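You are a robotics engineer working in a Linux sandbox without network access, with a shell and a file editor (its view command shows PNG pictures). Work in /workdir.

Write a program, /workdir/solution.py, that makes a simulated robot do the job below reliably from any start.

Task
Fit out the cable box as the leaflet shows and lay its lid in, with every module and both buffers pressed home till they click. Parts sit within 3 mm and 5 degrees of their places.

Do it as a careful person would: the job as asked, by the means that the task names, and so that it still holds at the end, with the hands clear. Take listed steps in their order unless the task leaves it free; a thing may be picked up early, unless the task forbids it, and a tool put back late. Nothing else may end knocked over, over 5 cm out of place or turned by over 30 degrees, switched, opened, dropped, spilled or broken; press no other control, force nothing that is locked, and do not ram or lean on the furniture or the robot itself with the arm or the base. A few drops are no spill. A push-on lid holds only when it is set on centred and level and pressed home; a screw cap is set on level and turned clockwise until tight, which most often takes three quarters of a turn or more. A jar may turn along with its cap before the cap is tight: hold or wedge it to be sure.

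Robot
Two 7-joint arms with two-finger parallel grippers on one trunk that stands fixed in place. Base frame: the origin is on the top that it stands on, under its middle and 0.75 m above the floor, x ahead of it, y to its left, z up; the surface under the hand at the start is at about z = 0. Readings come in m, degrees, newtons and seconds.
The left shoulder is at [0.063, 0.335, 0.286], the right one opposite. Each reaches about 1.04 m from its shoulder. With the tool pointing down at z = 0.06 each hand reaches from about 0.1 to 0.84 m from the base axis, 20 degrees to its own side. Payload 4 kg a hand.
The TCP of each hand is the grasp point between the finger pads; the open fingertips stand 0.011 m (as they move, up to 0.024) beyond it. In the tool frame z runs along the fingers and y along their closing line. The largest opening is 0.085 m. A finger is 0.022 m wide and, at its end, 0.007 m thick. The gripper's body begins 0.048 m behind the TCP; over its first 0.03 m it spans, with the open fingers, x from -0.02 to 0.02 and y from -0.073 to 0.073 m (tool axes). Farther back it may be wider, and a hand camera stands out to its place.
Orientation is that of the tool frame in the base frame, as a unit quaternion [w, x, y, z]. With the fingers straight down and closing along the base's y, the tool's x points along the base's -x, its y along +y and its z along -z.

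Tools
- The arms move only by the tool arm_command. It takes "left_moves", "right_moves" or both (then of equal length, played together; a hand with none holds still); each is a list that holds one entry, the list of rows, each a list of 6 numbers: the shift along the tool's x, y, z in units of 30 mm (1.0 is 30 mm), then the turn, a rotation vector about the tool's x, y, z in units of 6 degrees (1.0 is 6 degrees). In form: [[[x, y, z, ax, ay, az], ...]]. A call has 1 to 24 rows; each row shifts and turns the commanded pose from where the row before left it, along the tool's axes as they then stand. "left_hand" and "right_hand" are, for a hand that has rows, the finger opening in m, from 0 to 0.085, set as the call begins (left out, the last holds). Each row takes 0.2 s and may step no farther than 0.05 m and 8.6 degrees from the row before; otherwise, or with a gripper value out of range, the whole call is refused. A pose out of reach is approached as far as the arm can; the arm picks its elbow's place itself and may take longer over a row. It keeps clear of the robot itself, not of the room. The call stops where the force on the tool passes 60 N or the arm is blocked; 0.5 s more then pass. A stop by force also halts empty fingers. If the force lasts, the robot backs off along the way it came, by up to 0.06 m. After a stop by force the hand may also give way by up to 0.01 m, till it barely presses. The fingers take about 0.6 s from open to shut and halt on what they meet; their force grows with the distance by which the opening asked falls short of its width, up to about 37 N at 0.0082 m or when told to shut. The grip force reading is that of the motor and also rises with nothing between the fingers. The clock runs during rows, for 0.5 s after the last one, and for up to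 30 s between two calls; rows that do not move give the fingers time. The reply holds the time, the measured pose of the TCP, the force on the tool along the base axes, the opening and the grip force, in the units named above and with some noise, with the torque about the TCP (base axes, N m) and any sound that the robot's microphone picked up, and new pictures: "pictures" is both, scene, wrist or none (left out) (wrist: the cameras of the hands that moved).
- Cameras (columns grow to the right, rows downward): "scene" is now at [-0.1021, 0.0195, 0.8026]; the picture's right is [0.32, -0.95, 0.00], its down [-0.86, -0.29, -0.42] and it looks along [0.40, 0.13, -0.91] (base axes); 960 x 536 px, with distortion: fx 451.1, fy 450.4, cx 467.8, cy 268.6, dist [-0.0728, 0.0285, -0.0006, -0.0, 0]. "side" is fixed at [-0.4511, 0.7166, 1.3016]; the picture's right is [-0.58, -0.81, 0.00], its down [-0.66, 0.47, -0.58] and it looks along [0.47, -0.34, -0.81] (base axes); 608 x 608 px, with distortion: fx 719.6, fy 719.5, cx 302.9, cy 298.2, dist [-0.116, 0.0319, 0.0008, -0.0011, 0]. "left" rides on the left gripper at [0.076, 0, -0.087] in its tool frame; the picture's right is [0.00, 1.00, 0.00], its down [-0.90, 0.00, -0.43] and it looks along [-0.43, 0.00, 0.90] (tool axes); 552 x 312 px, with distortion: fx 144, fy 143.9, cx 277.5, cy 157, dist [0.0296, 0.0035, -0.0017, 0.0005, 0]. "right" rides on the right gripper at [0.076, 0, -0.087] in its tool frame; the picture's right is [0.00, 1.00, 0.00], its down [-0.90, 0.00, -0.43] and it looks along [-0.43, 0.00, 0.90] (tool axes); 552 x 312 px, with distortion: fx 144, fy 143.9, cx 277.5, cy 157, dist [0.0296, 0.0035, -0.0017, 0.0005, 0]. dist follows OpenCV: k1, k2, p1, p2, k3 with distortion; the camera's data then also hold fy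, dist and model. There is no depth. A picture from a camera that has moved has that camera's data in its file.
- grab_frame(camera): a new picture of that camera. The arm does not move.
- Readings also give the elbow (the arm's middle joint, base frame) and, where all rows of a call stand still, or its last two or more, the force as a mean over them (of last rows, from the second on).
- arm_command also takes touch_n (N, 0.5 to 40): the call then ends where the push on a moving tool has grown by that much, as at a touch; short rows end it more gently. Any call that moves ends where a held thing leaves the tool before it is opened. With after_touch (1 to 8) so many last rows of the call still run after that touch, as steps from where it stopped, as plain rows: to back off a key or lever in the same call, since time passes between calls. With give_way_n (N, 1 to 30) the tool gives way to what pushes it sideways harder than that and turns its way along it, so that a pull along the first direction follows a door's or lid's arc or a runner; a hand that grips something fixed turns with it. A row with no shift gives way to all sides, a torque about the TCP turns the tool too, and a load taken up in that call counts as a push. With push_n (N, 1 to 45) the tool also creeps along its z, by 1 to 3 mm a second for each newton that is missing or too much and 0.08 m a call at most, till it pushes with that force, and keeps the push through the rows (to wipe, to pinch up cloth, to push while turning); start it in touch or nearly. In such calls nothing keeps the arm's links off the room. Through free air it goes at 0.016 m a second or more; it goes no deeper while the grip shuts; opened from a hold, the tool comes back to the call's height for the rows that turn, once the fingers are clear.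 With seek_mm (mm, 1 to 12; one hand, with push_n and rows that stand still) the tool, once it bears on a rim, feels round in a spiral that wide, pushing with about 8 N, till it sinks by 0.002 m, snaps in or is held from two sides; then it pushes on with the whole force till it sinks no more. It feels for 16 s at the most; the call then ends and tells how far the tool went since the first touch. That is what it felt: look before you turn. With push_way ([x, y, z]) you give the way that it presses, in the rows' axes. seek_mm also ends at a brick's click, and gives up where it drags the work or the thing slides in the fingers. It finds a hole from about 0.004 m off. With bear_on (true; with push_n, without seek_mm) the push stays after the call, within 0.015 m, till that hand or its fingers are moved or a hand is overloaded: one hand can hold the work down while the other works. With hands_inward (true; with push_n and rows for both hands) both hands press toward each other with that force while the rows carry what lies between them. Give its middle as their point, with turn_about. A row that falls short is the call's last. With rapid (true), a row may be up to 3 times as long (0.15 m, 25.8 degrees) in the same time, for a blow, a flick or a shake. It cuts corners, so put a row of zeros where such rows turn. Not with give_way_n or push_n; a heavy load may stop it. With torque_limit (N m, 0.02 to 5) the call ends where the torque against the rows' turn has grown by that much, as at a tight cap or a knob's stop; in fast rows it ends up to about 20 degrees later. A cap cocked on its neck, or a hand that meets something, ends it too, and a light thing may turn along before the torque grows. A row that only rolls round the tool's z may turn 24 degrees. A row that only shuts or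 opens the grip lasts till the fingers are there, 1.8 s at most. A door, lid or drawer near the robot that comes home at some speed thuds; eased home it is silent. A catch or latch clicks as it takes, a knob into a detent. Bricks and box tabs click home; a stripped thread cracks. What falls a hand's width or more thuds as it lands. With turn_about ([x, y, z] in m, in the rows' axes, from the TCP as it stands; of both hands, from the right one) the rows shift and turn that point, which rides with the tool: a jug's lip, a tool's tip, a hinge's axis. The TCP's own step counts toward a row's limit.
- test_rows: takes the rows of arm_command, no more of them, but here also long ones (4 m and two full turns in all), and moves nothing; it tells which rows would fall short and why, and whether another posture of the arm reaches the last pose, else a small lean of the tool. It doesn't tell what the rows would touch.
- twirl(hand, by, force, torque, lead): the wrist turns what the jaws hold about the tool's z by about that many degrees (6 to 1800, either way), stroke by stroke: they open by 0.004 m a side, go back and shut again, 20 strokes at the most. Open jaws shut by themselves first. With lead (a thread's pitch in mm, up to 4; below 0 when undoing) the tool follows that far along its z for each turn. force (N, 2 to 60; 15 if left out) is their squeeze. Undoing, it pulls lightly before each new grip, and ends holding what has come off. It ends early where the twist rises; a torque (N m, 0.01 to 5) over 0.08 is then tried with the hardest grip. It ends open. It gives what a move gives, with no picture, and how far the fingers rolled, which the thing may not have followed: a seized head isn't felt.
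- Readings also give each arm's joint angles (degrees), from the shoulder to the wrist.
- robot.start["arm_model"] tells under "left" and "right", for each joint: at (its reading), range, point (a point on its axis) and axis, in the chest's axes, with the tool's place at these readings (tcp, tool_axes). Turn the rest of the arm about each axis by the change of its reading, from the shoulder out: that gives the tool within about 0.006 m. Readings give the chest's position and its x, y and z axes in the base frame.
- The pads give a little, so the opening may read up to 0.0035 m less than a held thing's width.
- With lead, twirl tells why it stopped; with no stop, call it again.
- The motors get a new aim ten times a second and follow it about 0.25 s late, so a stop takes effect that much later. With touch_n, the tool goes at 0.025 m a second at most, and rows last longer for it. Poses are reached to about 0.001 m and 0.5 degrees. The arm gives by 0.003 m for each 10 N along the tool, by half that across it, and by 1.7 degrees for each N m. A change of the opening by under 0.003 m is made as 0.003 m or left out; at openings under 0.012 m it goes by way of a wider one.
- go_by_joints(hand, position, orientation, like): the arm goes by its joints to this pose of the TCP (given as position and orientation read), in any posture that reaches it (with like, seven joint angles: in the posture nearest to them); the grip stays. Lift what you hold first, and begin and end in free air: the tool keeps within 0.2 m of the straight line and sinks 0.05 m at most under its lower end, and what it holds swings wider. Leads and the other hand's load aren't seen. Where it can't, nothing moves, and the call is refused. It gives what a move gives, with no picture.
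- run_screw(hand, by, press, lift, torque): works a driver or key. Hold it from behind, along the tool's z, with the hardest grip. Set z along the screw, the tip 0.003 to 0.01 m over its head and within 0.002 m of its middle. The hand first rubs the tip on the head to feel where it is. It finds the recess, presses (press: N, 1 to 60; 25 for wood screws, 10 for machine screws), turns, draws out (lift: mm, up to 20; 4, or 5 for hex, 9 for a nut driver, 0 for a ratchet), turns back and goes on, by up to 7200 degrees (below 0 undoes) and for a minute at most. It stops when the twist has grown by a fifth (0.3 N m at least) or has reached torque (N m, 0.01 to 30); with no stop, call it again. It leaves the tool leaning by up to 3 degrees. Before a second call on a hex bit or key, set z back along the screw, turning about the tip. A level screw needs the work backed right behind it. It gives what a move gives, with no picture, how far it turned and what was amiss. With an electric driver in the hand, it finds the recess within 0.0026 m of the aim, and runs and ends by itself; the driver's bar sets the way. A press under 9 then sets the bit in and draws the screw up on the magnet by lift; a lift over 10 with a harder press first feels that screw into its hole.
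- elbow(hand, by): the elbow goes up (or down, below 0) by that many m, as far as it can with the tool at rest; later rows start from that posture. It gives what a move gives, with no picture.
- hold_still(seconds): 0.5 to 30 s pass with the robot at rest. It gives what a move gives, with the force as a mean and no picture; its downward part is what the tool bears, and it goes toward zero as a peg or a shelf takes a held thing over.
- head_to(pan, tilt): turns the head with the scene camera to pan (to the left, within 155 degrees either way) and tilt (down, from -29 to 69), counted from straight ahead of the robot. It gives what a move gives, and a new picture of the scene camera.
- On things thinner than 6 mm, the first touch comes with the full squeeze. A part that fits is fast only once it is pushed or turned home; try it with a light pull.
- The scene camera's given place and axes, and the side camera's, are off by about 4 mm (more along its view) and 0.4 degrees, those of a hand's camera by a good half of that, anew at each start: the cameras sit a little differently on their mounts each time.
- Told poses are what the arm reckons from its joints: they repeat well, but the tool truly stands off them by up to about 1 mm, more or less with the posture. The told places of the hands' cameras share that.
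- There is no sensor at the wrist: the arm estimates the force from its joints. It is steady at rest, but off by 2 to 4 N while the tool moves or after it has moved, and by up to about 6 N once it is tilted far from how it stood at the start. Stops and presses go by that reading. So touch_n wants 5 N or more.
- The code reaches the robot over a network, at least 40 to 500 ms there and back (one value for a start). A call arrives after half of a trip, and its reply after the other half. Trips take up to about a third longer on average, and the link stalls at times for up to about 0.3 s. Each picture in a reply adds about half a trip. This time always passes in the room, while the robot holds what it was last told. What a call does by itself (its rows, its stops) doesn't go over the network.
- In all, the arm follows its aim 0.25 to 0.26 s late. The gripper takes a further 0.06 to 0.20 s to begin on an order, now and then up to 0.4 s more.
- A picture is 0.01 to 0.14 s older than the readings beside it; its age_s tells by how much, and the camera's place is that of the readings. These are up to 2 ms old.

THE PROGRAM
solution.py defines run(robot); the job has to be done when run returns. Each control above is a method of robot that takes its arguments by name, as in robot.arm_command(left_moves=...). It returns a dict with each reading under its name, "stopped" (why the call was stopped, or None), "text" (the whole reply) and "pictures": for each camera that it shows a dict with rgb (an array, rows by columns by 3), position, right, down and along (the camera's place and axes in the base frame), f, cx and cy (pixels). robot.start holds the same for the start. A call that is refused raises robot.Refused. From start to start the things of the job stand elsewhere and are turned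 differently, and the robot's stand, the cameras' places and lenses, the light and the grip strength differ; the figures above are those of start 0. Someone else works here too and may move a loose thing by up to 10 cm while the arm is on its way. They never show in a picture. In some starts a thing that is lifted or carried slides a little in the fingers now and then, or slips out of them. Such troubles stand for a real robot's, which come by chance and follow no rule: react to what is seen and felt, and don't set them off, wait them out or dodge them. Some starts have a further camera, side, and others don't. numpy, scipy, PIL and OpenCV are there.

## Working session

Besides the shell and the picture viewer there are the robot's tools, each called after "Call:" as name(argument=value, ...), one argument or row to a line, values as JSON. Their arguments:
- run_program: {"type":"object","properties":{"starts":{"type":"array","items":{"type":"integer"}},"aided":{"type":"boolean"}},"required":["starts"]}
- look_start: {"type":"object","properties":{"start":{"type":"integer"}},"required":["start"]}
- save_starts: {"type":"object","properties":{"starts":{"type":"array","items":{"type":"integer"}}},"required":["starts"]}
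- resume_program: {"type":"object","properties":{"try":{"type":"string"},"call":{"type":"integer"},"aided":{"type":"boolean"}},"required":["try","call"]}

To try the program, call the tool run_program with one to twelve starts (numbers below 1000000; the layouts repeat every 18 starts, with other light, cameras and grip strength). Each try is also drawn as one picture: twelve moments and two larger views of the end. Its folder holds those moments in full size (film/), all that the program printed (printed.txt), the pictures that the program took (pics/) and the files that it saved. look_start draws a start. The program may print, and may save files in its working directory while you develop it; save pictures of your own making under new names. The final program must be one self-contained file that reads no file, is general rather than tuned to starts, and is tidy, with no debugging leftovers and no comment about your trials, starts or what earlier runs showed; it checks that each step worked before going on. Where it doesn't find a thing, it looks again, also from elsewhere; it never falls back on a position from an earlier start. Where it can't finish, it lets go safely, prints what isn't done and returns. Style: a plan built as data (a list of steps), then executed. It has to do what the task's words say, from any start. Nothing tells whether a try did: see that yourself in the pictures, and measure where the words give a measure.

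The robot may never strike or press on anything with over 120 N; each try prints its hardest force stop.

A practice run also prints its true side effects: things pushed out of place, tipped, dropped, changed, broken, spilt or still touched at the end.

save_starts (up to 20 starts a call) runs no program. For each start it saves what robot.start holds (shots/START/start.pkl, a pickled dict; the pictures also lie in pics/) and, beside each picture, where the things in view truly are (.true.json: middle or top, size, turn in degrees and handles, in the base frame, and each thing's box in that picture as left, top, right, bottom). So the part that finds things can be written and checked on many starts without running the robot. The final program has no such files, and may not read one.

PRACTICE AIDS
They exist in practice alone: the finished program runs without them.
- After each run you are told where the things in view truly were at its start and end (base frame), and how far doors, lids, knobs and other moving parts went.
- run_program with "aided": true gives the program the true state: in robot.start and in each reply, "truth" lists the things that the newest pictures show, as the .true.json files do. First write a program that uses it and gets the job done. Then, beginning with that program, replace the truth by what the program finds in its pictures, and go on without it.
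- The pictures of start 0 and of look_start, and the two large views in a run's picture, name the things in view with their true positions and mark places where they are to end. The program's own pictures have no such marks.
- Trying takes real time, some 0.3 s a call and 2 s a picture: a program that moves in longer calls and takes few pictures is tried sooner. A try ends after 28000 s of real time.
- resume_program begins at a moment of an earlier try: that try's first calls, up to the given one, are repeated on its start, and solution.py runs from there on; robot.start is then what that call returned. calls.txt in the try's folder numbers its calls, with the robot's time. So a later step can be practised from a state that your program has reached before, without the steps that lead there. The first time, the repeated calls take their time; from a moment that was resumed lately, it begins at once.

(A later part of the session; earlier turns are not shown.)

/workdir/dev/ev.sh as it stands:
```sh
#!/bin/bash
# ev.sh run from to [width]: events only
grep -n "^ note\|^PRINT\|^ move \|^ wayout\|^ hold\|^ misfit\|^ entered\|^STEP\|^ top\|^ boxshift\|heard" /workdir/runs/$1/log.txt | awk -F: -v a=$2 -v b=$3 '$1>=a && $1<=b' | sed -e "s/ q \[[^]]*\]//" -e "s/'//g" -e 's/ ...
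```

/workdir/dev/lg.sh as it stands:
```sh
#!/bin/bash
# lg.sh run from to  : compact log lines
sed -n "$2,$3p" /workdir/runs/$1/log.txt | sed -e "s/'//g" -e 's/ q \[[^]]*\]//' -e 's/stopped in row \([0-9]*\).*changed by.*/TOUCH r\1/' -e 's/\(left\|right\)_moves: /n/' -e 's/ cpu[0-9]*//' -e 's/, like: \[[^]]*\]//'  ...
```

Call:
run_program(
  starts=[171,172,173,174,175,176,177,178,179,180,181,182],
)

```text
start 171: the program ran to its end; ended at 4244 s after 1611 calls; force stops 0; side effects: none; picture: runs/061_start171/film.png
truly, at the start (base frame, m): cable box middle [0.152, 0.066, 0.022], turned 97.0 degrees; cord grommet middle [-0.005, 0.098, 0.008], turned 108.0 degrees; cord grommet middle [0.13, 0.448, 0.008], turned -9.0 degrees; flap frame middle [0.439, 0.27, 0.004], turned -87.0 degrees; flap lid middle [0.447, -0.102, 0.002], turned -70.0 degrees; switch module middle [0.325, -0.338, 0.009], turned 139.0 degrees; socket module middle [0.479, -0.328, 0.009], turned 72.0 degrees; socket module middle [0.224, -0.199, 0.009], turned -176.0 degrees; charger module middle [0.143, -0.244, 0.009], turned 62.0 degrees; data module middle [0.288, -0.101, 0.009], turned 146.0 degrees; lid buffer middle [0.164, 0.31, -0.001], turned -163.0 degrees; lid buffer middle [0.284, 0.376, 0.001], turned 44.0 degrees; cable box leaflet middle [0.647, 0.086, 0.125], turned -86.0 degrees; buffer holder middle [0.253, 0.365, -0.001], turned -58.0 degrees
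truly, at the end (base frame, m): cable box middle [0.19, -0.027, 0.022], turned 104.0 degrees; cord grommet middle [0.152, 0.127, 0.036], turned -76.0 degrees; flap frame middle [0.19, -0.028, 0.047], turned 104.0 degrees; flap lid middle [0.18, -0.031, 0.063], turned -76.0 degrees; switch module middle [0.205, -0.137, 0.019], turned -76.0 degrees; socket module middle [0.179, -0.03, 0.017], turned 104.0 degrees; socket module middle [0.192, -0.084, 0.018], turned 104.0 degrees; charger module middle [0.165, 0.023, 0.018], turned -76.0 degrees; data module middle [0.152, 0.076, 0.018], turned -76.0 degrees; lid buffer middle [0.256, -0.146, 0.045], turned -166.0 degrees; lid buffer middle [0.192, 0.107, 0.045], turned -166.0 degrees
the switch does not go in.
the switch does not go in.
the switch does not go in.
the switch does not go in.
the switch does not go in.
the switch does not go in.
the box is not where it was.
the buffer is not where it was.
Done: lay the lid into the frame.

start 172: the program ran to its end; ended at 1641 s after 616 calls; force stops 0; side effects: none; picture: runs/061_start172/film.png
truly, at the start (base frame, m): 
truly, at the end (base frame, m): cable box middle [0.264, -0.203, 0.019], turned -39.0 degrees; cord grommet middle [0.142, -0.102, 0.033], turned -40.0 degrees; cord grommet middle [0.386, -0.304, 0.033], turned -39.0 degrees; flap frame middle [0.265, -0.203, 0.044], turned -39.0 degrees; flap lid middle [0.272, -0.196, 0.06], turned -39.0 degrees; switch module middle [0.187, -0.124, 0.015], turned -39.0 degrees; socket module middle [0.23, -0.159, 0.015], turned -39.0 degrees; socket module middle [0.272, -0.194, 0.015], turned -40.0 degrees; charger module middle [0.315, -0.229, 0.015], turned -39.0 degrees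; data module middle [0.357, -0.263, 0.015], turned -40.0 degrees; lid buffer middle [0.343, -0.313, 0.042], turned 158.0 degrees; lid buffer middle [0.142, -0.148, 0.042], turned -66.0 degrees
Done: lay the lid into the frame.

start 173: the program ran to its end; ended at 1246 s after 548 calls; force stops 0; side effects: none; picture: runs/061_start173/film.png
truly, at the start (base frame, m): cable box middle [0.257, -0.128, 0.02], turned -56.0 degrees; cord grommet middle [0.155, 0.372, 0.006], turned 43.0 degrees; cord grommet middle [0.094, 0.062, 0.006], turned 58.0 degrees; flap frame middle [0.291, 0.103, 0.002], turned -50.0 degrees; flap lid middle [0.522, -0.169, 0.0], turned -52.0 degrees; switch module middle [0.607, -0.387, 0.008], turned 132.0 degrees; socket module middle [0.376, -0.317, 0.008], turned -31.0 degrees; socket module middle [0.337, -0.562, 0.008], turned -8.0 degrees; charger module middle [0.203, -0.337, 0.008], turned -64.0 degrees; data module middle [0.36, -0.44, 0.008], turned 10.0 degrees; lid buffer middle [0.057, -0.185, -0.002], turned -126.0 degrees; lid buffer middle [0.041, 0.081, -0.002], turned -118.0 degrees; cable box leaflet middle [0.522, 0.126, 0.124], turned -49.0 degrees
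truly, at the end (base frame, m): cable box middle [0.257, -0.128, 0.02], turned -56.0 degrees; cord grommet middle [0.345, -0.26, 0.034], turned 123.0 degrees; cord grommet middle [0.169, 0.003, 0.034], turned 124.0 degrees; flap frame middle [0.258, -0.128, 0.045], turned -56.0 degrees; flap lid middle [0.267, -0.123, 0.061], turned -56.0 degrees; lid buffer middle [0.156, -0.04, 0.043], turned 85.0 degrees; lid buffer middle [0.3, -0.256, 0.043], turned 144.0 degrees
Done: lay the lid into the frame.

start 174: the program ran to its end; ended at 1697 s after 746 calls; force stops 0; side effects: none; picture: runs/061_start174/film.png
truly, at the start (base frame, m): cable box middle [0.3, -0.291, 0.022], turned 38.0 degrees; cord grommet middle [-0.158, 0.151, 0.008], turned 80.0 degrees; cord grommet middle [0.252, -0.101, 0.008], turned 4.0 degrees; flap frame middle [0.222, 0.09, 0.004], turned -37.0 degrees; flap lid middle [0.581, -0.171, 0.002], turned -44.0 degrees; switch module middle [0.528, -0.606, 0.01], turned 118.0 degrees; socket module middle [0.492, -0.309, 0.01], turned -143.0 degrees; socket module middle [0.427, -0.412, 0.01], turned 102.0 degrees; charger module middle [0.404, -0.53, 0.01], turned -82.0 degrees; data module middle [0.606, -0.401, 0.01], turned -26.0 degrees; lid buffer middle [0.079, -0.245, -0.001], turned 91.0 degrees; cable box leaflet middle [0.516, 0.119, 0.126], turned -39.0 degrees
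truly, at the end (base frame, m): cable box middle [0.292, -0.301, 0.022], turned 37.0 degrees; flap frame middle [0.292, -0.301, 0.047], turned 37.0 degrees; flap lid middle [0.285, -0.292, 0.063], turned -143.0 degrees; switch module middle [0.197, -0.357, 0.019], turned 37.0 degrees; socket module middle [0.285, -0.291, 0.018], turned -144.0 degrees; socket module middle [0.241, -0.324, 0.018], turned -143.0 degrees; charger module middle [0.329, -0.258, 0.018], turned 37.0 degrees; data module middle [0.373, -0.225, 0.018], turned 37.0 degrees; lid buffer middle [0.417, -0.251, 0.045], turned 139.0 degrees; lid buffer middle [0.208, -0.406, 0.045], turned 162.0 degrees
Done: lay the lid into the frame.

start 175: the program ran to its end; ended at 1443 s after 652 calls; force stops 0; side effects: none; picture: runs/061_start175/film.png
truly, at the start (base frame, m): cable box middle [0.416, -0.233, 0.027], turned -95.0 degrees; cord grommet middle [-0.067, -0.25, 0.013], turned -93.0 degrees; cord grommet middle [0.017, -0.118, 0.013], turned 56.0 degrees; flap frame middle [0.267, 0.095, 0.009], turned -8.0 degrees; flap lid middle [0.678, 0.064, 0.007], turned -5.0 degrees; switch module middle [0.667, -0.309, 0.015], turned 12.0 degrees; socket module middle [0.768, -0.177, 0.015], turned 163.0 degrees; socket module middle [0.616, -0.094, 0.015], turned 29.0 degrees; charger module middle [0.887, -0.097, 0.015], turned 78.0 degrees; data module middle [0.726, -0.099, 0.015], turned -9.0 degrees; lid buffer middle [0.266, -0.274, 0.005], turned 71.0 degrees; lid buffer middle [0.101, -0.112, 0.005], turned 124.0 degrees; cable box leaflet middle [0.484, 0.267, 0.131], turned -8.0 degrees
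truly, at the end (base frame, m): cable box middle [0.505, -0.25, 0.027], turned -94.0 degrees; flap frame middle [0.505, -0.25, 0.052], turned -94.0 degrees; flap lid middle [0.516, -0.251, 0.068], turned -94.0 degrees; switch module middle [0.526, -0.141, 0.023], turned 86.0 degrees; socket module middle [0.517, -0.251, 0.023], turned -94.0 degrees; socket module middle [0.521, -0.196, 0.023], turned 86.0 degrees; charger module middle [0.513, -0.306, 0.023], turned -94.0 degrees; data module middle [0.509, -0.36, 0.023], turned -95.0 degrees
the box is not where it was.
Done: lay the lid into the frame.

start 176: the program ran to its end; ended at 1790 s after 730 calls; force stops 0; side effects: none; picture: runs/061_start176/film.png
truly, at the start (base frame, m): cable box middle [0.179, 0.135, 0.028], turned 84.0 degrees; cord grommet middle [0.286, 0.419, 0.014], turned -28.0 degrees; cord grommet middle [0.223, 0.398, 0.014], turned -83.0 degrees; flap frame middle [0.465, 0.356, 0.01], turned -96.0 degrees; flap lid middle [0.414, -0.092, 0.008], turned 92.0 degrees; switch module middle [0.255, -0.16, 0.015], turned 126.0 degrees; socket module middle [0.177, -0.103, 0.015], turned -112.0 degrees; socket module middle [0.206, -0.263, 0.015], turned 175.0 degrees; charger module middle [0.209, -0.355, 0.015], turned 155.0 degrees; data module middle [0.056, -0.146, 0.015], turned 20.0 degrees; lid buffer middle [0.302, 0.502, 0.005], turned -149.0 degrees; lid buffer middle [0.153, 0.366, 0.005], turned 85.0 degrees; cable box leaflet middle [0.624, 0.074, 0.131], turned -97.0 degrees; buffer holder middle [0.338, 0.37, 0.005], turned -97.0 degrees
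truly, at the end (base frame, m): cable box middle [0.177, 0.144, 0.028], turned 85.0 degrees; cord grommet middle [0.19, 0.302, 0.042], turned 85.0 degrees; cord grommet middle [0.163, -0.013, 0.042], turned -95.0 degrees; flap frame middle [0.177, 0.145, 0.053], turned 85.0 degrees; flap lid middle [0.167, 0.145, 0.069], turned 85.0 degrees; switch module middle [0.156, 0.036, 0.024], turned -95.0 degrees; data module middle [0.175, 0.255, 0.023], turned -95.0 degrees; lid buffer middle [0.223, 0.271, 0.051], turned -165.0 degrees
the grommet slipped out of the fingers.
Done: lay the lid into the frame.

start 177: the program ran to its end; ended at 1427 s after 641 calls; force stops 0; side effects: none; picture: runs/061_start177/film.png
truly, at the start (base frame, m): cable box middle [0.293, -0.203, 0.025], turned -43.0 degrees; cord grommet middle [-0.096, -0.014, 0.011], turned 27.0 degrees; cord grommet middle [0.065, -0.122, 0.011], turned 123.0 degrees; flap frame middle [0.256, 0.064, 0.007], turned -44.0 degrees; flap lid middle [0.569, -0.216, 0.005], turned -39.0 degrees; switch module middle [0.436, -0.487, 0.013], turned 136.0 degrees; socket module middle [0.491, -0.555, 0.013], turned -151.0 degrees; socket module middle [0.246, -0.399, 0.013], turned 155.0 degrees; charger module middle [0.47, -0.409, 0.013], turned 173.0 degrees; data module middle [0.568, -0.472, 0.013], turned 91.0 degrees; lid buffer middle [0.235, -0.295, 0.003], turned 40.0 degrees; lid buffer middle [0.022, -0.233, 0.003], turned -27.0 degrees; cable box leaflet middle [0.537, 0.059, 0.129], turned -44.0 degrees
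truly, at the end (base frame, m): cable box middle [0.286, -0.208, 0.025], turned -44.0 degrees; cord grommet middle [0.4, -0.318, 0.039], turned -44.0 degrees; flap frame middle [0.286, -0.209, 0.05], turned -44.0 degrees; flap lid middle [0.293, -0.202, 0.066], turned -44.0 degrees
the charger slipped out of the fingers.
Done: lay the lid into the frame.

start 178: the program ran to its end; ended at 1168 s after 513 calls; force stops 0; side effects: none; picture: runs/061_start178/film.png
truly, at the start (base frame, m): 
truly, at the end (base frame, m): cable box middle [0.291, 0.031, 0.028], turned -99.0 degrees; cord grommet middle [0.315, 0.187, 0.042], turned 81.0 degrees; flap frame middle [0.291, 0.031, 0.053], turned -99.0 degrees; flap lid middle [0.301, 0.029, 0.069], turned -99.0 degrees; switch module middle [0.319, 0.138, 0.024], turned -99.0 degrees; socket module middle [0.303, 0.029, 0.024], turned 81.0 degrees; socket module middle [0.311, 0.083, 0.024], turned 81.0 degrees; lid buffer middle [0.276, 0.165, 0.051], turned -40.0 degrees
the left arm would fall short.
Done: lay the lid into the frame.

start 179: the program ran to its end; ended at 1926 s after 791 calls; force stops 0; side effects: none; picture: runs/061_start179/film.png
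truly, at the start (base frame, m): cable box middle [0.243, -0.163, 0.024], turned -38.0 degrees; cord grommet middle [0.19, -0.261, 0.01], turned 39.0 degrees; cord grommet middle [-0.12, -0.139, 0.01], turned -17.0 degrees; flap frame middle [0.202, 0.115, 0.006], turned -43.0 degrees; flap lid middle [0.532, -0.153, 0.004], turned -44.0 degrees; switch module middle [0.434, -0.534, 0.012], turned -27.0 degrees; socket module middle [0.517, -0.438, 0.012], turned 53.0 degrees; socket module middle [0.458, -0.237, 0.012], turned 144.0 degrees; charger module middle [0.427, -0.394, 0.012], turned -118.0 degrees; data module middle [0.618, -0.401, 0.012], turned -54.0 degrees; lid buffer middle [0.236, -0.309, 0.001], turned -178.0 degrees; lid buffer middle [0.097, -0.268, 0.001], turned -170.0 degrees; cable box leaflet middle [0.486, 0.122, 0.127], turned -40.0 degrees; buffer holder middle [0.081, 0.047, 0.001], turned -40.0 degrees
truly, at the end (base frame, m): cable box middle [0.243, -0.163, 0.024], turned -37.0 degrees; cord grommet middle [0.117, -0.066, 0.038], turned -38.0 degrees; cord grommet middle [0.368, -0.259, 0.038], turned -37.0 degrees; flap frame middle [0.243, -0.163, 0.049], turned -37.0 degrees; flap lid middle [0.25, -0.155, 0.065], turned -37.0 degrees; lid buffer middle [0.325, -0.27, 0.047], turned 75.0 degrees; lid buffer middle [0.119, -0.112, 0.047], turned -37.0 degrees
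the left arm would fall short.
the left arm would fall short.
the left arm would fall short.
the buffer slipped out of the fingers.
Done: lay the lid into the frame.

start 180: the program ran to its end; ended at 1523 s after 591 calls; force stops 0; side effects: none; picture: runs/061_start180/film.png
truly, at the start (base frame, m): cable box middle [0.196, 0.121, 0.029], turned -90.0 degrees; cord grommet middle [0.369, 0.63, 0.015], turned 25.0 degrees; cord grommet middle [-0.009, 0.312, 0.015], turned 19.0 degrees; flap frame middle [0.349, 0.359, 0.011], turned -89.0 degrees; flap lid middle [0.366, -0.049, 0.009], turned -89.0 degrees; switch module middle [0.166, -0.104, 0.016], turned 101.0 degrees; socket module middle [0.267, -0.087, 0.016], turned -129.0 degrees; socket module middle [0.189, -0.295, 0.016], turned 66.0 degrees; charger module middle [0.144, -0.212, 0.016], turned -127.0 degrees; data module middle [0.048, 0.156, 0.016], turned 176.0 degrees; lid buffer middle [0.183, 0.325, 0.006], turned 153.0 degrees; lid buffer middle [0.102, 0.149, 0.006], turned -175.0 degrees; cable box leaflet middle [0.544, 0.168, 0.132], turned -87.0 degrees; buffer holder middle [0.222, 0.426, 0.006], turned -89.0 degrees
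truly, at the end (base frame, m): cable box middle [0.196, 0.121, 0.029], turned -90.0 degrees; cord grommet middle [0.194, -0.037, 0.043], turned -90.0 degrees; cord grommet middle [0.197, 0.28, 0.043], turned -90.0 degrees; flap frame middle [0.196, 0.122, 0.054], turned -90.0 degrees; flap lid middle [0.207, 0.122, 0.07], turned -90.0 degrees; switch module middle [0.209, 0.231, 0.024], turned 89.0 degrees; socket module middle [0.208, 0.176, 0.024], turned -91.0 degrees; socket module middle [0.208, 0.121, 0.025], turned -90.0 degrees; charger module middle [0.207, 0.066, 0.024], turned 90.0 degrees; lid buffer middle [0.16, -0.008, 0.052], turned 30.0 degrees
Done: lay the lid into the frame.

start 181: the program ran to its end; ended at 1064 s after 382 calls; force stops 0; side effects: none; picture: runs/061_start181/film.png
truly, at the start (base frame, m): 
truly, at the end (base frame, m): 
the charger slipped out of the fingers.
no hand can get at the charger.
no hand can get at the charger.
no hand can get at the charger.
no hand can get at the charger.
no hand can get at the charger.
no hand can get at the charger.
no hand can get at the charger.
no hand can get at the charger.
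no hand can get at the charger.
no hand can get at the charger.
no hand can get at the charger.
no hand can get at the charger.
no hand can get at the charger.
no hand can get at the charger.
no hand can get at the charger.
no hand can get at the charger.
DEV CAP

start 182: the program ran to its end; ended at 1537 s after 617 calls; force stops 0; side effects: none; picture: runs/061_start182/film.png
truly, at the start (base frame, m): cable box middle [0.322, -0.23, 0.029], turned -40.0 degrees; cord grommet middle [0.157, -0.33, 0.015], turned -23.0 degrees; cord grommet middle [0.246, -0.357, 0.015], turned 135.0 degrees; flap frame middle [0.289, 0.04, 0.011], turned -42.0 degrees; flap lid middle [0.589, -0.169, 0.009], turned -37.0 degrees; switch module middle [0.497, -0.516, 0.016], turned -103.0 degrees; socket module middle [0.67, -0.397, 0.016], turned 11.0 degrees; socket module middle [0.515, -0.368, 0.016], turned 87.0 degrees; charger module middle [0.584, -0.438, 0.016], turned -152.0 degrees; data module middle [0.347, -0.471, 0.016], turned -63.0 degrees; lid buffer middle [0.146, -0.252, 0.006], turned 79.0 degrees; lid buffer middle [-0.026, -0.104, 0.006], turned 83.0 degrees; cable box leaflet middle [0.552, 0.087, 0.132], turned -40.0 degrees; buffer holder middle [0.147, 0.013, 0.006], turned -40.0 degrees
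truly, at the end (base frame, m): cable box middle [0.322, -0.23, 0.029], turned -40.0 degrees; cord grommet middle [0.2, -0.129, 0.043], turned -40.0 degrees; cord grommet middle [0.444, -0.332, 0.043], turned 140.0 degrees; flap frame middle [0.322, -0.23, 0.054], turned -40.0 degrees; flap lid middle [0.329, -0.222, 0.07], turned -40.0 degrees; data module middle [0.414, -0.291, 0.025], turned -40.0 degrees; lid buffer middle [0.2, -0.174, 0.052], turned -79.0 degrees; lid buffer middle [0.4, -0.34, 0.052], turned 162.0 degrees
Done: lay the lid into the frame.
```

```bash
cd /workdir; dev/ev.sh 061_start181 1 5000 170 | tail -50 | head -24
```

```text
490: move charger NONE 0.4s
491:PRINT  no hand can get at the charger.
500: note box (230.4 -220.6 -3.6 -94.6 0.0) sup 0.95 n802 ok
501: note charger (173.4 -259.8 22.6 89.1 89.5) sup 0.81 n176 score 0.59 ok
502: move charger NONE 0.4s
503:PRINT  no hand can get at the charger.
512: note box (230.2 -220.5 -3.6 -94.7 0.0) sup 0.95 n802 ok
513: note charger (173.2 -259.7 22.6 89.1 89.5) sup 0.86 n176 score 0.62 ok
514: move charger NONE 0.4s
515:PRINT  no hand can get at the charger.
524: note box (230.3 -220.5 -3.6 -94.6 0.0) sup 0.96 n800 ok
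525: note charger (173.3 -259.7 22.6 89.2 89.5) sup 0.84 n177 score 0.62 ok
526: move charger NONE 0.4s
527:PRINT  no hand can get at the charger.
536: note box (230.3 -220.4 -3.6 -94.6 0.0) sup 0.95 n801 ok
537: note charger (173.3 -259.7 22.6 89.3 89.5) sup 0.85 n177 score 0.62 ok
538: move charger NONE 0.5s
539:PRINT  no hand can get at the charger.
548: note box (230.2 -220.4 -3.6 -94.6 0.0) sup 0.96 n799 ok
549: note charger (173.2 -259.8 22.6 89.3 89.5) sup 0.86 n176 score 0.61 ok
550: move charger NONE 0.5s
551:PRINT  no hand can get at the charger.
560: note box (230.2 -220.5 -3.6 -94.6 0.0) sup 0.94 n804 ok
561: note charger (173.4 -259.8 22.6 89.1 89.5) sup 0.81 n176 score 0.59 ok
```

View /workdir/runs/061_start181/film.png

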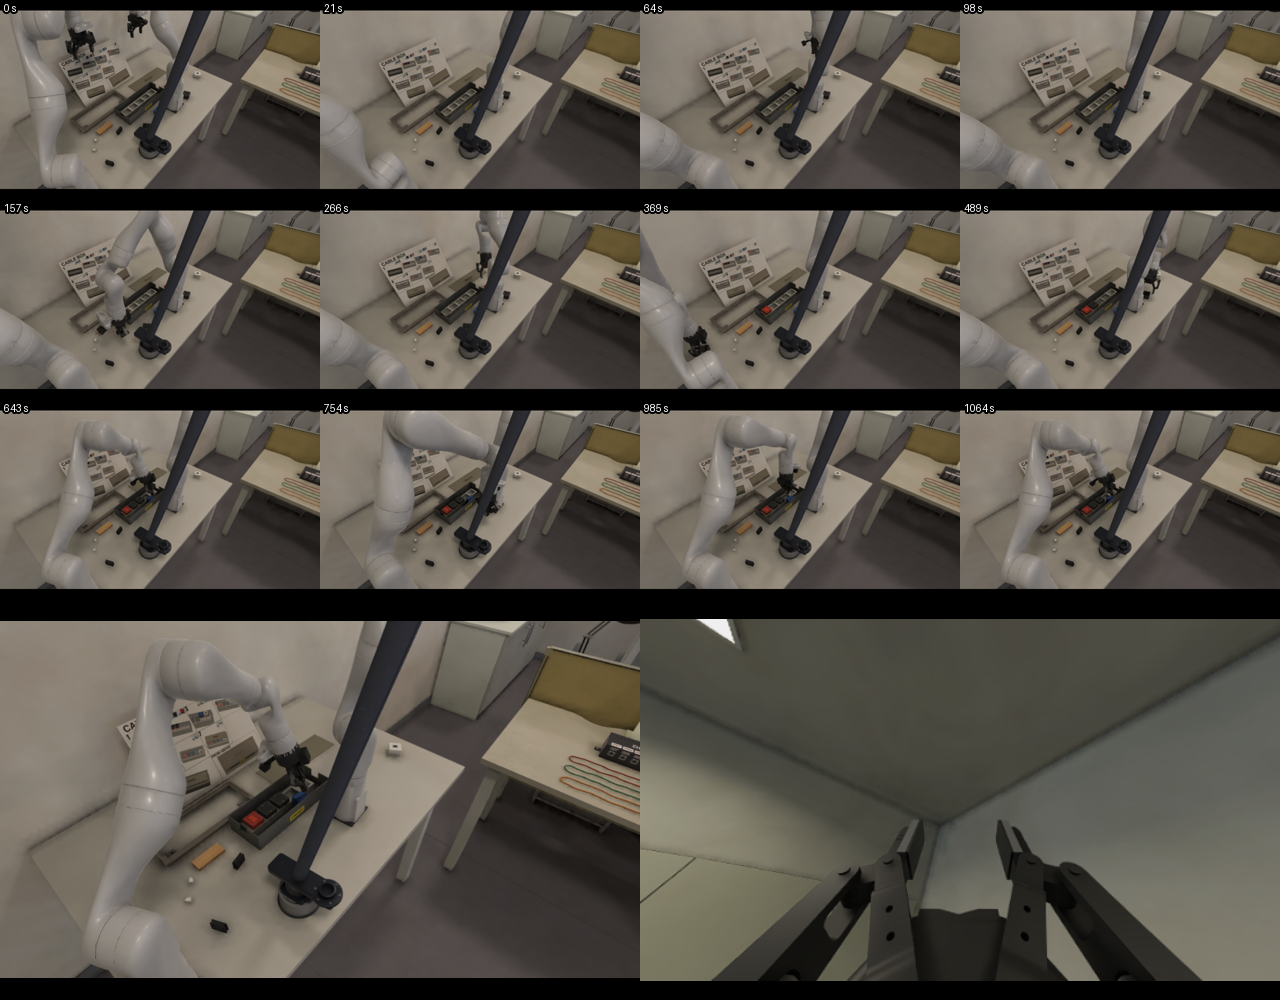

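```bash
cd /workdir && grep -n "^STEP" runs/061_start181/log.txt; dev/lg.sh 061_start181 305 385 150; cat dev/show.py | head -30; ls runs/061_start181
```

```text
117:STEP click the switch into bay 1 call 71
168:STEP click a socket into bay 2 call 102
253:STEP click a socket into bay 3 call 161
312:STEP click the charger into bay 4 call 200

c198 t518 arm {n4} (241.9 -211.7 69.0 -95.0 29.9) F [-1.1, -1.4, 1.3] w57.8
c199 t520 arm {n6} (245.0 -182.8 121.6 -94.4 29.8) F [0.4, 1.0, 0.9] w57.8
misfit socket aside 0.5 high 0.2 askew 0.2
c200 t521 arm {n1, pictures: wrist} (245.0 -182.9 121.4 -94.4 29.9) F [0.4, 0.9, 0.8] w57.8 v44
note box (230.6 -220.4 -3.6 -94.8 0.0) sup 0.83 shown 326 score 0.00 ok
PRINT Done: click a socket into bay 3.
STEP click the charger into bay 4 call 200
c201 t524 go_ {hand: right} (417.6 203.0 609.5 -115.0 62.2) F [-4.0, -0.2, -0.5] w57.8
c202 t527 go_ {hand: right} (122.8 -218.5 1276.4 -134.2 28.2) F [-7.0, 0.6, 2.2] w57.8
c203 t530 go_ {hand: left} (129.9 -209.3 809.2 -241.1 76.3) F [-0.8, 2.6, -0.3] w57.8
c204 t532 go_ {hand: left} (148.7 -28.4 348.9 -169.7 0.1) F [0.3, -0.3, 0.1] w57.8
c205 t535 go_ {hand: left} (94.0 -226.2 81.8 -150.2 20.0) F [-1.3, 1.3, 0.7] w57.8
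c206 t536 arm {n1, pictures: wrist} (93.9 -226.3 82.5 -150.1 20.0) F [-1.3, 1.1, 0.7] w57.8 v45
c207 t542 go_ {hand: left} (44.4 -144.6 48.9 59.9 0.2) F [-0.7, 1.9, 0.6] w57.8
c208 t543 arm {n1, pictures: wrist} (44.4 -144.5 48.8 59.9 0.2) F [-0.7, 1.8, 0.6] w57.8 v46
note charger (100.6 -222.4 -3.6 -87.9 0.0) sup 0.88 shown 191 score 0.66 ok
move charger left SEAT take 1.9 (100.4 -218.6 37.5 -87.9 15.0) op65 give 1.1 (238.3 -272.4 45.5 -94.8 15.0) op57 0.4s
c209 t545 arm {n1, left_hand: 0.065} (44.4 -144.5 48.9 59.9 0.2) F [-0.6, 1.9, 0.5] w65.7
c210 t554 go_ {hand: left} (100.3 -218.9 103.1 -88.0 15.0) F [-0.5, 1.1, -0.5] w65.7
c212 t555 arm {n1, pictures: wrist} (100.3 -218.8 103.0 -88.2 15.0) F [-0.5, 1.1, -0.5] w65.7 v47
note charger (100.4 -222.4 -3.6 -87.8 0.0) sup 0.85 shown 77 score 0.00 ok
c213 t556 arm {n1} (100.2 -218.9 103.1 -87.7 14.9) F [0.0, 1.1, -0.6] w65.7
c214 t559 arm {n12, touch_n: 6} (100.7 -218.6 44.0 -87.6 15.1) F [-0.5, 1.1, -0.1] w65.7
c215 t560 arm {n3, touch_n: 6} (99.6 -218.3 37.7 -87.7 15.2) F [0.5, 1.0, 0.4] w65.7
c216 t562 arm {n1, left_hand: 0.0} (100.0 -218.3 37.8 -88.0 15.0) F [0.5, 1.8, 1.3] w44.8
c217 t563 arm {n2, touch_n: 12} (99.3 -218.9 43.5 -88.0 15.0) F [0.6, 2.0, -1.1] w44.8
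c218 t564 arm {n3, touch_n: 12} (101.0 -217.7 55.8 -87.6 15.2) F [0.2, 1.1, -1.6] w44.8
c219 t565 arm {n4} (100.4 -219.5 102.9 -87.5 15.0) F [0.2, 1.6, -1.5] w44.8
c220 t567 go_ {hand: left} (213.4 -266.8 121.1 -94.1 14.6) F [0.6, 1.5, -1.1] w0.0  stopped (left hand): the held thing left the tool; the commanded p
PRINT While trying to click the charger into bay 4: the charger slipped out of the fingers.
c221 t572 go_ {hand: left} (185.6 -270.6 119.9 -180.0 0.1) F [0.0, 0.3, 0.4] w0.0
c222 t573 arm {n1, pictures: wrist} (186.0 -270.5 120.3 -180.0 0.2) F [0.0, 0.3, 0.5] w0.0 v48
c223 t575 go_ {hand: left} (133.5 -205.2 91.6 -150.0 0.2) F [-1.2, -1.1, 0.4] w0.0
c224 t576 arm {n1, pictures: wrist} (133.6 -205.5 91.7 -150.0 0.2) F [-1.1, -1.1, 0.3] w0.0 v49
c225 t586 go_ {hand: left} (291.1 -335.5 91.6 30.1 0.1) F [-1.3, 0.8, -1.0] w0.0
c226 t587 arm {n1, pictures: wrist} (291.1 -335.5 91.7 30.1 0.2) F [-1.3, 0.8, -1.0] w0.0 v50
c227 t592 go_ {hand: left} (259.9 -151.6 166.0 -269.8 0.1) F [-0.1, 0.2, -0.4] w0.0
c228 t593 arm {n1, pictures: wrist} (260.0 -151.7 166.2 -269.8 0.1) F [-0.1, 0.1, -0.4] w0.0 v51
c229 t596 go_ {hand: left} (246.2 -331.3 165.3 45.0 0.1) F [0.5, 2.2, -0.7] w0.0
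c230 t597 arm {n1, pictures: wrist} (246.6 -331.4 166.0 45.2 0.0) F [0.4, 2.1, -0.9] w0.0 v52
c231 t602 go_ {hand: left} (246.4 -331.5 166.1 -225.2 0.1) F [-0.7, 0.1, -0.8] w0.0
c232 t603 arm {n1, pictures: wrist} (246.5 -331.5 166.1 -225.2 0.1) F [-0.5, 0.0, -0.8] w0.0 v53
c233 t606 go_ {hand: left} (170.0 -144.9 166.9 -225.2 0.1) F [0.4, -0.3, -0.5] w0.0
c234 t607 arm {n1, pictures: wrist} (170.2 -145.0 166.6 -225.2 0.1) F [0.5, -0.3, -0.6] w0.0 v54
c235 grab_frame {camera: scene} v55
c236 grab_frame {camera: side} v56
note box (230.3 -220.6 -3.6 -94.6 0.0) sup 0.90 shown 3106 score 0.00 ok
c237 t636 go_ {hand: left} (188.1 -237.0 83.0 -269.8 0.0) F [0.4, 2.0, 0.0] w0.0
c238 t636 arm {n1, pictures: wrist} (188.3 -236.9 83.0 -269.8 0.0) F [0.4, 2.0, -0.1] w0.0 v57
c239 t638 go_ {hand: left} (188.1 -237.3 123.6 -269.8 0.0) F [-0.1, 1.1, -1.3] w0.0
c240 t643 go_ {hand: left} (181.5 -272.1 89.3 -150.1 19.9) F [0.8, 1.2, -0.9] w0.0
c241 t644 arm {n1, pictures: wrist} (181.5 -272.2 89.5 -150.2 19.9) F [0.8, 1.2, -1.0] w0.0 v58
note box (230.2 -220.5 -3.6 -94.6 0.0) sup 0.94 shown 821 score 0.00 ok
note charger (172.5 -263.8 21.9 85.0 88.4) sup 0.83 shown 178 score 0.59 ok
c242 t652 go_ {hand: left} (188.4 -236.7 122.4 90.0 0.2) F [-0.3, 1.2, 0.9] w0.0
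c243 t653 go_ {hand: left} (187.9 -236.9 83.0 -269.8 0.2) F [-0.7, 0.9, 1.3] w0.0
c244 t654 arm {n1, pictures: wrist} (187.9 -236.7 83.3 -269.8 0.2) F [-0.7, 0.8, 1.0] w0.0 v59
c245 t655 go_ {hand: left} (186.8 -237.0 124.2 -269.8 0.0) F [0.8, 1.3, -1.4] w0.0
c246 t661 go_ {hand: left} (181.2 -271.9 90.2 -150.1 20.4) F [1.1, 0.2, 0.2] w0.0
c247 t662 arm {n1, pictures: wrist} (181.3 -271.9 90.3 -150.2 20.4) F [1.0, 0.2, 0.1] w0.0 v60
note box (230.1 -220.5 -3.6 -94.6 0.0) sup 0.96 shown 810 score 0.00 ok
note charger (172.5 -263.9 21.9 85.0 88.4) sup 0.80 shown 178 score 0.58 ok
move charger NONE 0.5s

# show.py run kindname v1,v2.. [r z] [overlay 0/1] ; several groups separated by '/'
from rec import *
import sys
ims=[]
for g in ' '.join(sys.argv[2:]).split('/'):
    a=g.split(); ns=[int(x) for x in a[2].split(',')]; V=load(a[0],upto=max(ns)+1); r,z=(int(a[3]),int(a[4])) if len(a)>3 else (25,6)
    name,_,k=a[1].partition(':'); name=name.replace('_',' ')
    for n in ns:
        v=V[n]; ts=[p for kk,p,f in v.meta['things'] if kk==name]
        if name=='all': ims.append(draw(v,[(KINDS[kk].shape,p) for kk,p,f in v.meta['things']] if len(a)>5 else [],z)); continue
        p=ts[int(k or 0)] if name[0].isalpha() else pose(np.array(eval(name))/1000)
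        sh=KINDS[name].shape if name[0].isalpha() else None
        ims.append(draw(v,[(sh,p)] if len(a)>5 else [],z,carry(p,sh.middle) if sh else p[:3,3],r))
vis.sheet(ims,int(sys.argv[1]),'a.png')
calls.txt
film
film.png
log.txt
pics
printed.txt
solution.py
state0.pkl
state1.pkl
state2.pkl
state3.pkl
stock.pkl
views.pkl
```

```bash
cd /workdir/dev && OMP_NUM_THREADS=1 python show.py 3 061_start181 charger 59,60,62 60 3 / 061_start181 charger 59,60,62 60 3 1 2>&1 | tail -3; cat ../src/52_bench.py; cat t_mc2.py
```

```text
# ---------------------------------------------------------------- what is known of the table

TABLE_X, TABLE_Y = (-0.6, 0.6), (-0.7, 0.1)


@dataclass(eq=False)
class Thing:
    kind: Kind
    place: np.ndarray = field(default_factory=pose)
    found: bool = False
    fitted: bool = False

    @property
    def shape(self):
        return self.kind.shape

    @property
    def middle(self):
        return carry(self.place, self.shape.middle)


class Bench:
    """The table and the things on it. The table's extent is counted from the leaflet."""

    def __init__(self, kinds):
        self.things = [Thing(kind, fitted=kind is BOX) for kind in kinds]
        self.leaflet = None
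        self.height = 0.0
        self.mounts = defaultdict(pose)

    @property
    def floor(self):
        """How low the arms may go: a thing that is not found may stand anywhere."""
        return self.height + 2.5 * max((thing.shape.middle[2] for thing in self.things if not thing.found), default=0)

    @property
    def host(self):
        """The box or, once it is on, the frame."""
        return self.the(FRAME if self.the(FRAME).fitted else BOX)

    def the(self, kind):
        return next(thing for thing in self.things if thing.kind is kind)

    def loose(self, kind, place):
        """The part of a kind, not yet fitted, that lies nearest to a place."""
        return min((thing for thing in self.things if thing.kind is kind and not thing.fitted),
                   key=lambda thing: (not thing.found, apart(thing.place, place)))

    @contextmanager
    def supposing(self):
        """Let things be moved in thought alone."""
        states = [(thing.place, thing.found, thing.fitted) for thing in self.things]
        yield
        for thing, state in zip(self.things, states):
            thing.place, thing.found, thing.fitted = state

    def aloft(self, shape, place):
        """Whether a shape in this pose lies on something other than just the table."""
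        flat = any(place[2, :3] @ (rest @ like)[2, :3] > 0.99 for rest in shape.rests for like in shape.likes)
        return not flat or shape.solids.bottoms(place) > self.height + 2 * MM

    def known(self, but=()):
        return [thing for thing in self.things if thing.found and thing not in but]

    def company(self, thing):
        """A thing and all that moves with it."""
        return [other for other in self.things if other is thing or (other.fitted and thing.fitted)]

    def solids(self, but=()):
        return joined(thing.shape.solids.moved(thing.place) for thing in self.known(but))

    def furniture(self):
        """The leaflet, the wall, and the rest of the room past either end of the table."""
        return Solids() if self.leaflet is None else (LEAFLET_SOLIDS + WALL + FENCES).moved(self.leaflet)

    def border(self, points):
        """How far inside the table's open edges these points lie."""
        x, y, _ = np.moveaxis(within(self.leaflet, points), -1, 0)
        return np.min([x - TABLE_X[0], TABLE_X[1] - x, y - TABLE_Y[0]], 0)

    def bears(self, points):
        return self.border(points).min() > 0

    def peril(self, points):
        """How bad it would be to drop a thing from these points: from high up, or near the table's edge."""
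        fall = points[..., 2] - self.height
        return 8 * ramp(self.border(points), 0.12 + np.abs(fall), 0) + 2 * ramp(fall, 0.14, 0.35)

    def chart(self, cell, border=0.0):
        return Chart(self.leaflet, np.add(TABLE_X, (border, -border)), np.add(TABLE_Y, (border, -border)), cell)

    def move(self, thing, place):
        change = place @ inverse(thing.place)
        for other in self.company(thing):
            other.place, other.found = place if other is thing else change @ other.place, True

    def lose(self, thing):
        for other in self.company(thing):
            other.found = False

    def level(self, height):
        """Note the table's height; all things go up or down with it."""
        for thing in self.known():
            thing.place = raised(thing.place, height - self.height)
        self.height = height
"""Buffers next to obstacles: how many have a grasp, with the regular and with a richer set."""
from t_plan import *
import sol
SK=((0,12,12.5),(15,12,15),(30,12,17),(45,10,17.5),(60,9,19.5),(75,9,19.5),(90,9,18))
def rich(holds,leans=range(45,136,15),skews=SK):
    return [g for skew,mid,w in skews for s in {skew,-skew%180} for g in pinches((0,0,mid),turn(x=s),w,holds,leans,spares=(12,5),cost=4)]
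def usable(gs):
    sh=BUFFER.shape; lying=np.array([sh.rests[0]@l for l in sh.likes])
    return [g for g in gs if hand_solids(g.width).bottoms(lying@g.tool).max()>0]
SETS={'A':usable(rich([(4.5,0),(3,6),(3,-6)])),'B':usable(rich([(2,0),(2,4),(2,-4),(2,8),(2,-8)])),'C':usable(rich([(0.5,0),(0.5,4),(0.5,-4),(0.5,8),(0.5,-8)]))}
def cases(n,count):
    b,body=world(n); box=b.the(BOX); rng=np.random.default_rng(n)
    for k,st in enumerate(PLAN[:9]):
        seat=box.place@st.seat; p=b.loose(st.kind,seat)
        if k<8: p.place,p.found,p.fitted=seat,True,True
    room=body.blinds([p]); c=0
    named=[(t.kind.name[:5],t.shape.solids.moved(t.place)) for t in b.known([p])]+[('mast',MAST),('foot',FEET)]
    while c<count:
        x=np.array([rng.uniform(-.1,.6),rng.uniform(-.5,.5),b.height])
        pl=pose(x)@turn(z=rng.uniform(0,360))@p.shape.rests[0]
        gap=p.shape.solids.gaps_to(room,pl,.05)
        if gap<0 or gap>.015 or b.peril(x)>5 or within(b.leaflet,x)[1]>-.06: continue
        c+=1; p.place=pl; p.found=True
        yield b,body,p,min((round(float(p.shape.solids.gaps_to(s,pl,.1))*1e3),nm) for nm,s in named)
if __name__=='__main__':
  print({k:len(v) for k,v in SETS.items()},len(BUFFER.shape.grasps))
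  for n in map(int,sys.argv[1:]):
    o=[];t0=time.time()
    for b,body,p,near in cases(n,14):
        r='R' if approaches(body.arms,p,p.place,p.shape.grasps) else next((k for k,s in SETS.items() if approaches(body.arms,p,p.place,s)),'-')
        o.append(f'{near[1][:3]}{near[0]}:{r}')
    print(n,'%.0fs'%(time.time()-t0),*sorted(o),flush=True)
```

View /workdir/dev/a.png

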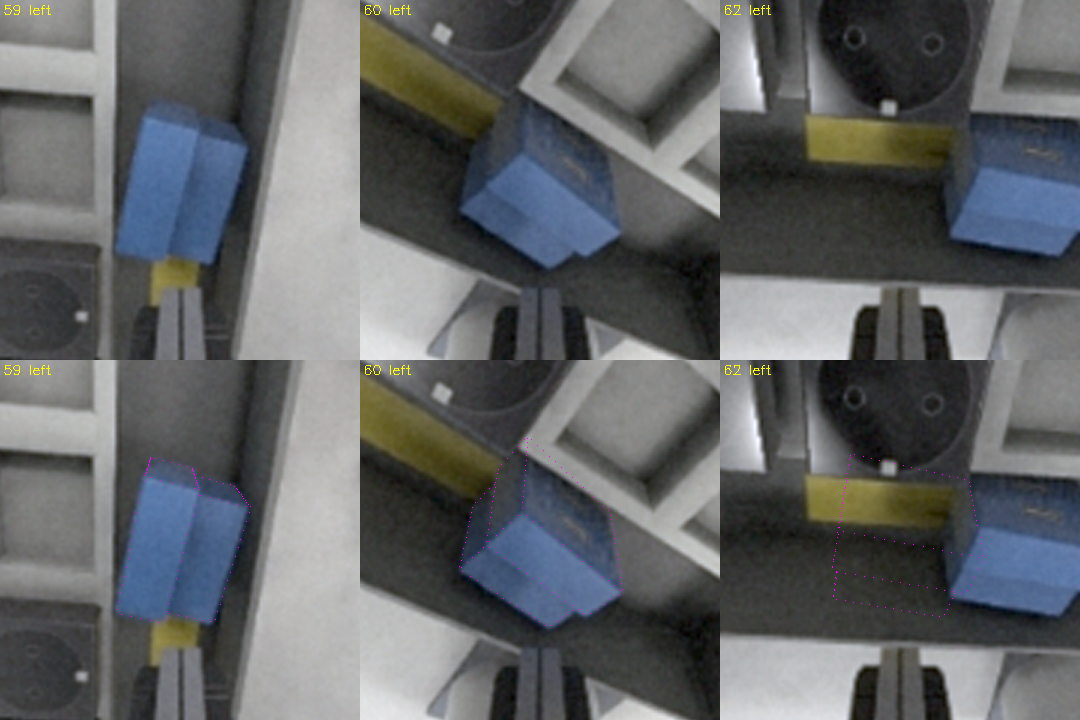

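```bash
cd /workdir/dev && cat t_mc.py; cat ../src/20_solids.py; python -c "import mujoco" 2>&1 | tail -1; ./ev.sh 061_start181 385 480 150
```

```text
from t_plan import *
EXTRA=[g for skew,mid,w in ((0,12,12.5),(11,12,14),(22,12,16),(35,11,17),(50,10,17),(61,9,19.5),(72,9,19.5),(81,9,19),(90,9,18)) for s in (1,-1) for g in pinches((0,0,mid),turn(x=s*skew),w,[(4.5,0),(3,7),(3,-7),(4.5,9),(4.5,-9)],range(45,136,15))]
def cases(n,count=8):
    b,body=world(n); box=b.the(BOX); rng=np.random.default_rng(n)
    for k,st in enumerate(PLAN):
        seat=box.place@st.seat; p=b.loose(st.kind,seat); home=p.middle.copy()
        if k in (2,5,8):
            room=body.blinds([p]); c=0
            while c<count:
                x=home+(seat[:3,3]-home)*rng.uniform()+rng.normal(0,.05,3); x[2]=b.height
                rest=p.shape.rests[1] if st.kind is GROMMET else p.shape.rests[0] if st.kind is BUFFER else p.shape.rests[rng.integers(4)]
                pl=pose(x)@turn(z=rng.uniform(0,360))@rest
                if p.shape.solids.gaps_to(room,pl)<0 or b.peril(x)>7.5: continue
                c+=1; p.place=pl; p.found=True
                yield b,body,p,st,k,c
        p.place,p.found,p.fitted=seat,True,True
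if __name__=='__main__':
  for n in map(int,sys.argv[1:]):
    o=[];t0=time.time()
    for b,body,p,st,k,c in cases(n):
        if st.kind is not BUFFER or approaches(body.arms,p,p.place,p.shape.grasps): continue
        if approaches(body.arms,p,p.place,EXTRA): o.append("X")
        near=sorted((round(float(p.shape.solids.gaps_to(s,p.place,.1))*1e3),nm) for nm,s in [(t.kind.name[:5],t.shape.solids.moved(t.place)) for t in b.known([p])]+[('mast',MAST),('foot',FEET)])[:2]
        try: w,pl=way_out(body,p); o.append(st.kind.name[0]+('D' if hand_solids(0).bottoms(w.stroke[-1])>p.middle[2] else 'S')+'%.0f@%.0f'%(apart(pl,p.place)*1e3,tilt(w)))
        except Trouble: o.append('%s%d.%d:NONE%s'%(st.kind.name[0],k,c,str(near).replace("'",'').replace(' ','')))
    print(n,'%.0fs'%(time.time()-t0),*o,flush=True)
# ---------------------------------------------------------------- solids

CORNERS = np.array(list(itertools.product((-1, 1), repeat=3)))


class Solids:
    """A union of boxes, each given as (pose, half sizes, radius by which it is grown and rounded)."""

    def __init__(self, parts=()):
        self.parts = list(parts)

    def __add__(self, other):
        return Solids(self.parts + other.parts)

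    def moved(self, frame):
        return Solids((frame @ place, half, radius) for place, half, radius in self.parts)

    def paired(self, axis):
        """These solids together with their mirror image along an axis."""
        flip = np.diag(np.where(np.arange(4) == "xyz".index(axis), -1.0, 1.0))
        return self + Solids((flip @ place @ flip, half, radius) for place, half, radius in self.parts)

    def gaps(self, points):
        """The distance of each point from the surface, below zero inside."""
        flat = np.reshape(points, (-1, 3)).T
        nearest = np.full(flat.shape[1], np.inf)
        for place, half, radius in self.parts:
            over = np.abs(place[:3, :3].T @ (flat - place[:3, 3:])) - half[:, None]
            gap = np.sqrt((np.maximum(over, 0) ** 2).sum(0)) + np.minimum(over.max(0), 0) - radius
            nearest = np.minimum(nearest, gap)
        return nearest.reshape(np.shape(points)[:-1])

    def reach(self, eye, rays):
        """How far each ray from the eye runs before it enters a solid, in lengths of the ray."""
        flat = np.reshape(rays, (-1, 3)).T
        nearest = np.full(flat.shape[1], np.inf)
        for place, half, radius in self.parts:
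            pace = 1 / (place[:3, :3].T @ flat + 1e-12)
            middle, span = -within(place, eye)[:, None] * pace, (half + radius)[:, None] * np.abs(pace)
            enter, leave = (middle - span).max(0), (middle + span).min(0)
            nearest = np.where((enter > 0) & (enter < leave), np.minimum(nearest, enter), nearest)
        return nearest.reshape(np.shape(rays)[:-1])

    def hide(self, eye, points, depth=0.3 * MM):
        rays = points - eye
        return (1 - self.reach(eye, rays)) * np.linalg.norm(rays, axis=-1) > depth

    def corners(self):
        return np.vstack([carry(place, CORNERS * half) for place, half, _ in self.parts])

    @cached_property
    def balls(self):
        """Balls that fill the solids, as rows of x, y, z and radius."""
        rows = []
        for place, half, radius in self.parts:
            core = half.min()
            spacing = max(1.6 * core + radius, half.max() / 6, 8 * MM)
            steps = [np.linspace(-end, end, 1 + int(np.ceil(2 * end / spacing))) for end in half - core]
            rows += [(*carry(place, centre), core + radius) for centre in itertools.product(*steps)]
            if not radius:
                rows += [(*corner, 0.0) for corner in carry(place, CORNERS * half)]
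        return np.array(rows)

    def bottoms(self, places):
        """The height of the lowest point of these solids in each of many poses."""
        return (places[..., 2, :3] @ self.balls[:, :3].T - self.balls[:, 3]).min(-1) + places[..., 2, 3]

    def gaps_to(self, room, places, enough=0.04):
        """The gap between a room and these solids in each of many poses, up to what is enough."""
        flat = places.reshape(-1, 4, 4)
        centres = self.balls[:, :3] @ flat[:, :3, :3].transpose(0, 2, 1) + flat[:, None, :3, 3]
        lows, highs = (centres - self.balls[:, 3:]).min(1), (centres + self.balls[:, 3:]).max(1)
        nearest = np.full(len(flat), enough)
        for part in room.parts:
            place, half, radius = part
            span = np.abs(place[:3, :3]) @ half + radius
            near = np.maximum(lows - place[:3, 3] - span, place[:3, 3] - span - highs).max(1) < nearest
            if near.any():
                gaps = Solids([part]).gaps(centres[near]) - self.balls[:, 3]
                nearest[near] = np.minimum(nearest[near], gaps.min(1))
        return nearest.reshape(places.shape[:-2])


def extent(*sides):
    """Rows of the low and the high ends of sides in millimetres; a single number n stands for -n to n."""
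    return np.array([(-side, side) if np.isscalar(side) else side for side in sides]).T * MM


def block(x, y, z, radius=0):
    low, high = extent(x, y, z)
    return Solids([(pose((low + high) / 2), (high - low) / 2 - radius * MM, radius * MM)])


def rod(start, end, radius):
    way = np.subtract(end, start)
    slope = np.degrees(np.arctan2(np.hypot(*way[:2]), way[2]))
    place = pose(np.add(start, end) / 2) @ turn(z=heading(way)) @ turn(y=slope)
    return Solids([(place, np.array([0, 0, np.linalg.norm(way) / 2]), radius)])


def drum(radius, z):
    slat = block(radius * np.cos(np.pi / 8), radius * np.sin(np.pi / 8), z)
    return joined(slat.moved(turn(z=angle)) for angle in (0, 45, 90, 135))


def joined(solids):
    return sum(solids, Solids())
385: move charger NONE 0.5s
386: wayout (172.5 -263.9 21.9 85.0 88.4) (172.5 -218.9 21.9 85.0 88.4) 3.0s
405: note box (230.2 -220.3 -3.6 -94.6 0.0) sup 0.88 n767 ok
406: note charger (207.1 -267.7 23.0 16.3 87.0) sup 0.51 n183 score 0.35 REJECTED
433: note box (230.3 -220.5 -3.6 -94.6 0.0) sup 0.89 n2740 ok
442: note box (230.3 -220.5 -3.6 -94.7 0.0) sup 0.92 n832 ok
443: note charger (173.3 -259.8 22.6 89.1 89.5) sup 0.84 n177 score 0.61 ok
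452: note box (230.2 -220.4 -3.6 -94.6 0.0) sup 0.95 n802 ok
453: note charger (173.3 -259.7 22.6 89.3 89.5) sup 0.82 n176 score 0.60 ok
454: move charger NONE 0.4s
455:PRINT  no hand can get at the charger.
464: note box (230.4 -220.4 -3.6 -94.7 0.0) sup 0.96 n800 ok
465: note charger (173.3 -259.6 22.6 89.2 89.5) sup 0.86 n176 score 0.62 ok
466: move charger NONE 0.4s
467:PRINT  no hand can get at the charger.
476: note box (230.3 -220.4 -3.6 -94.7 0.0) sup 0.96 n803 ok
477: note charger (173.3 -259.7 22.6 89.2 89.5) sup 0.82 n176 score 0.60 ok
478: move charger NONE 0.3s
479:PRINT  no hand can get at the charger.
```

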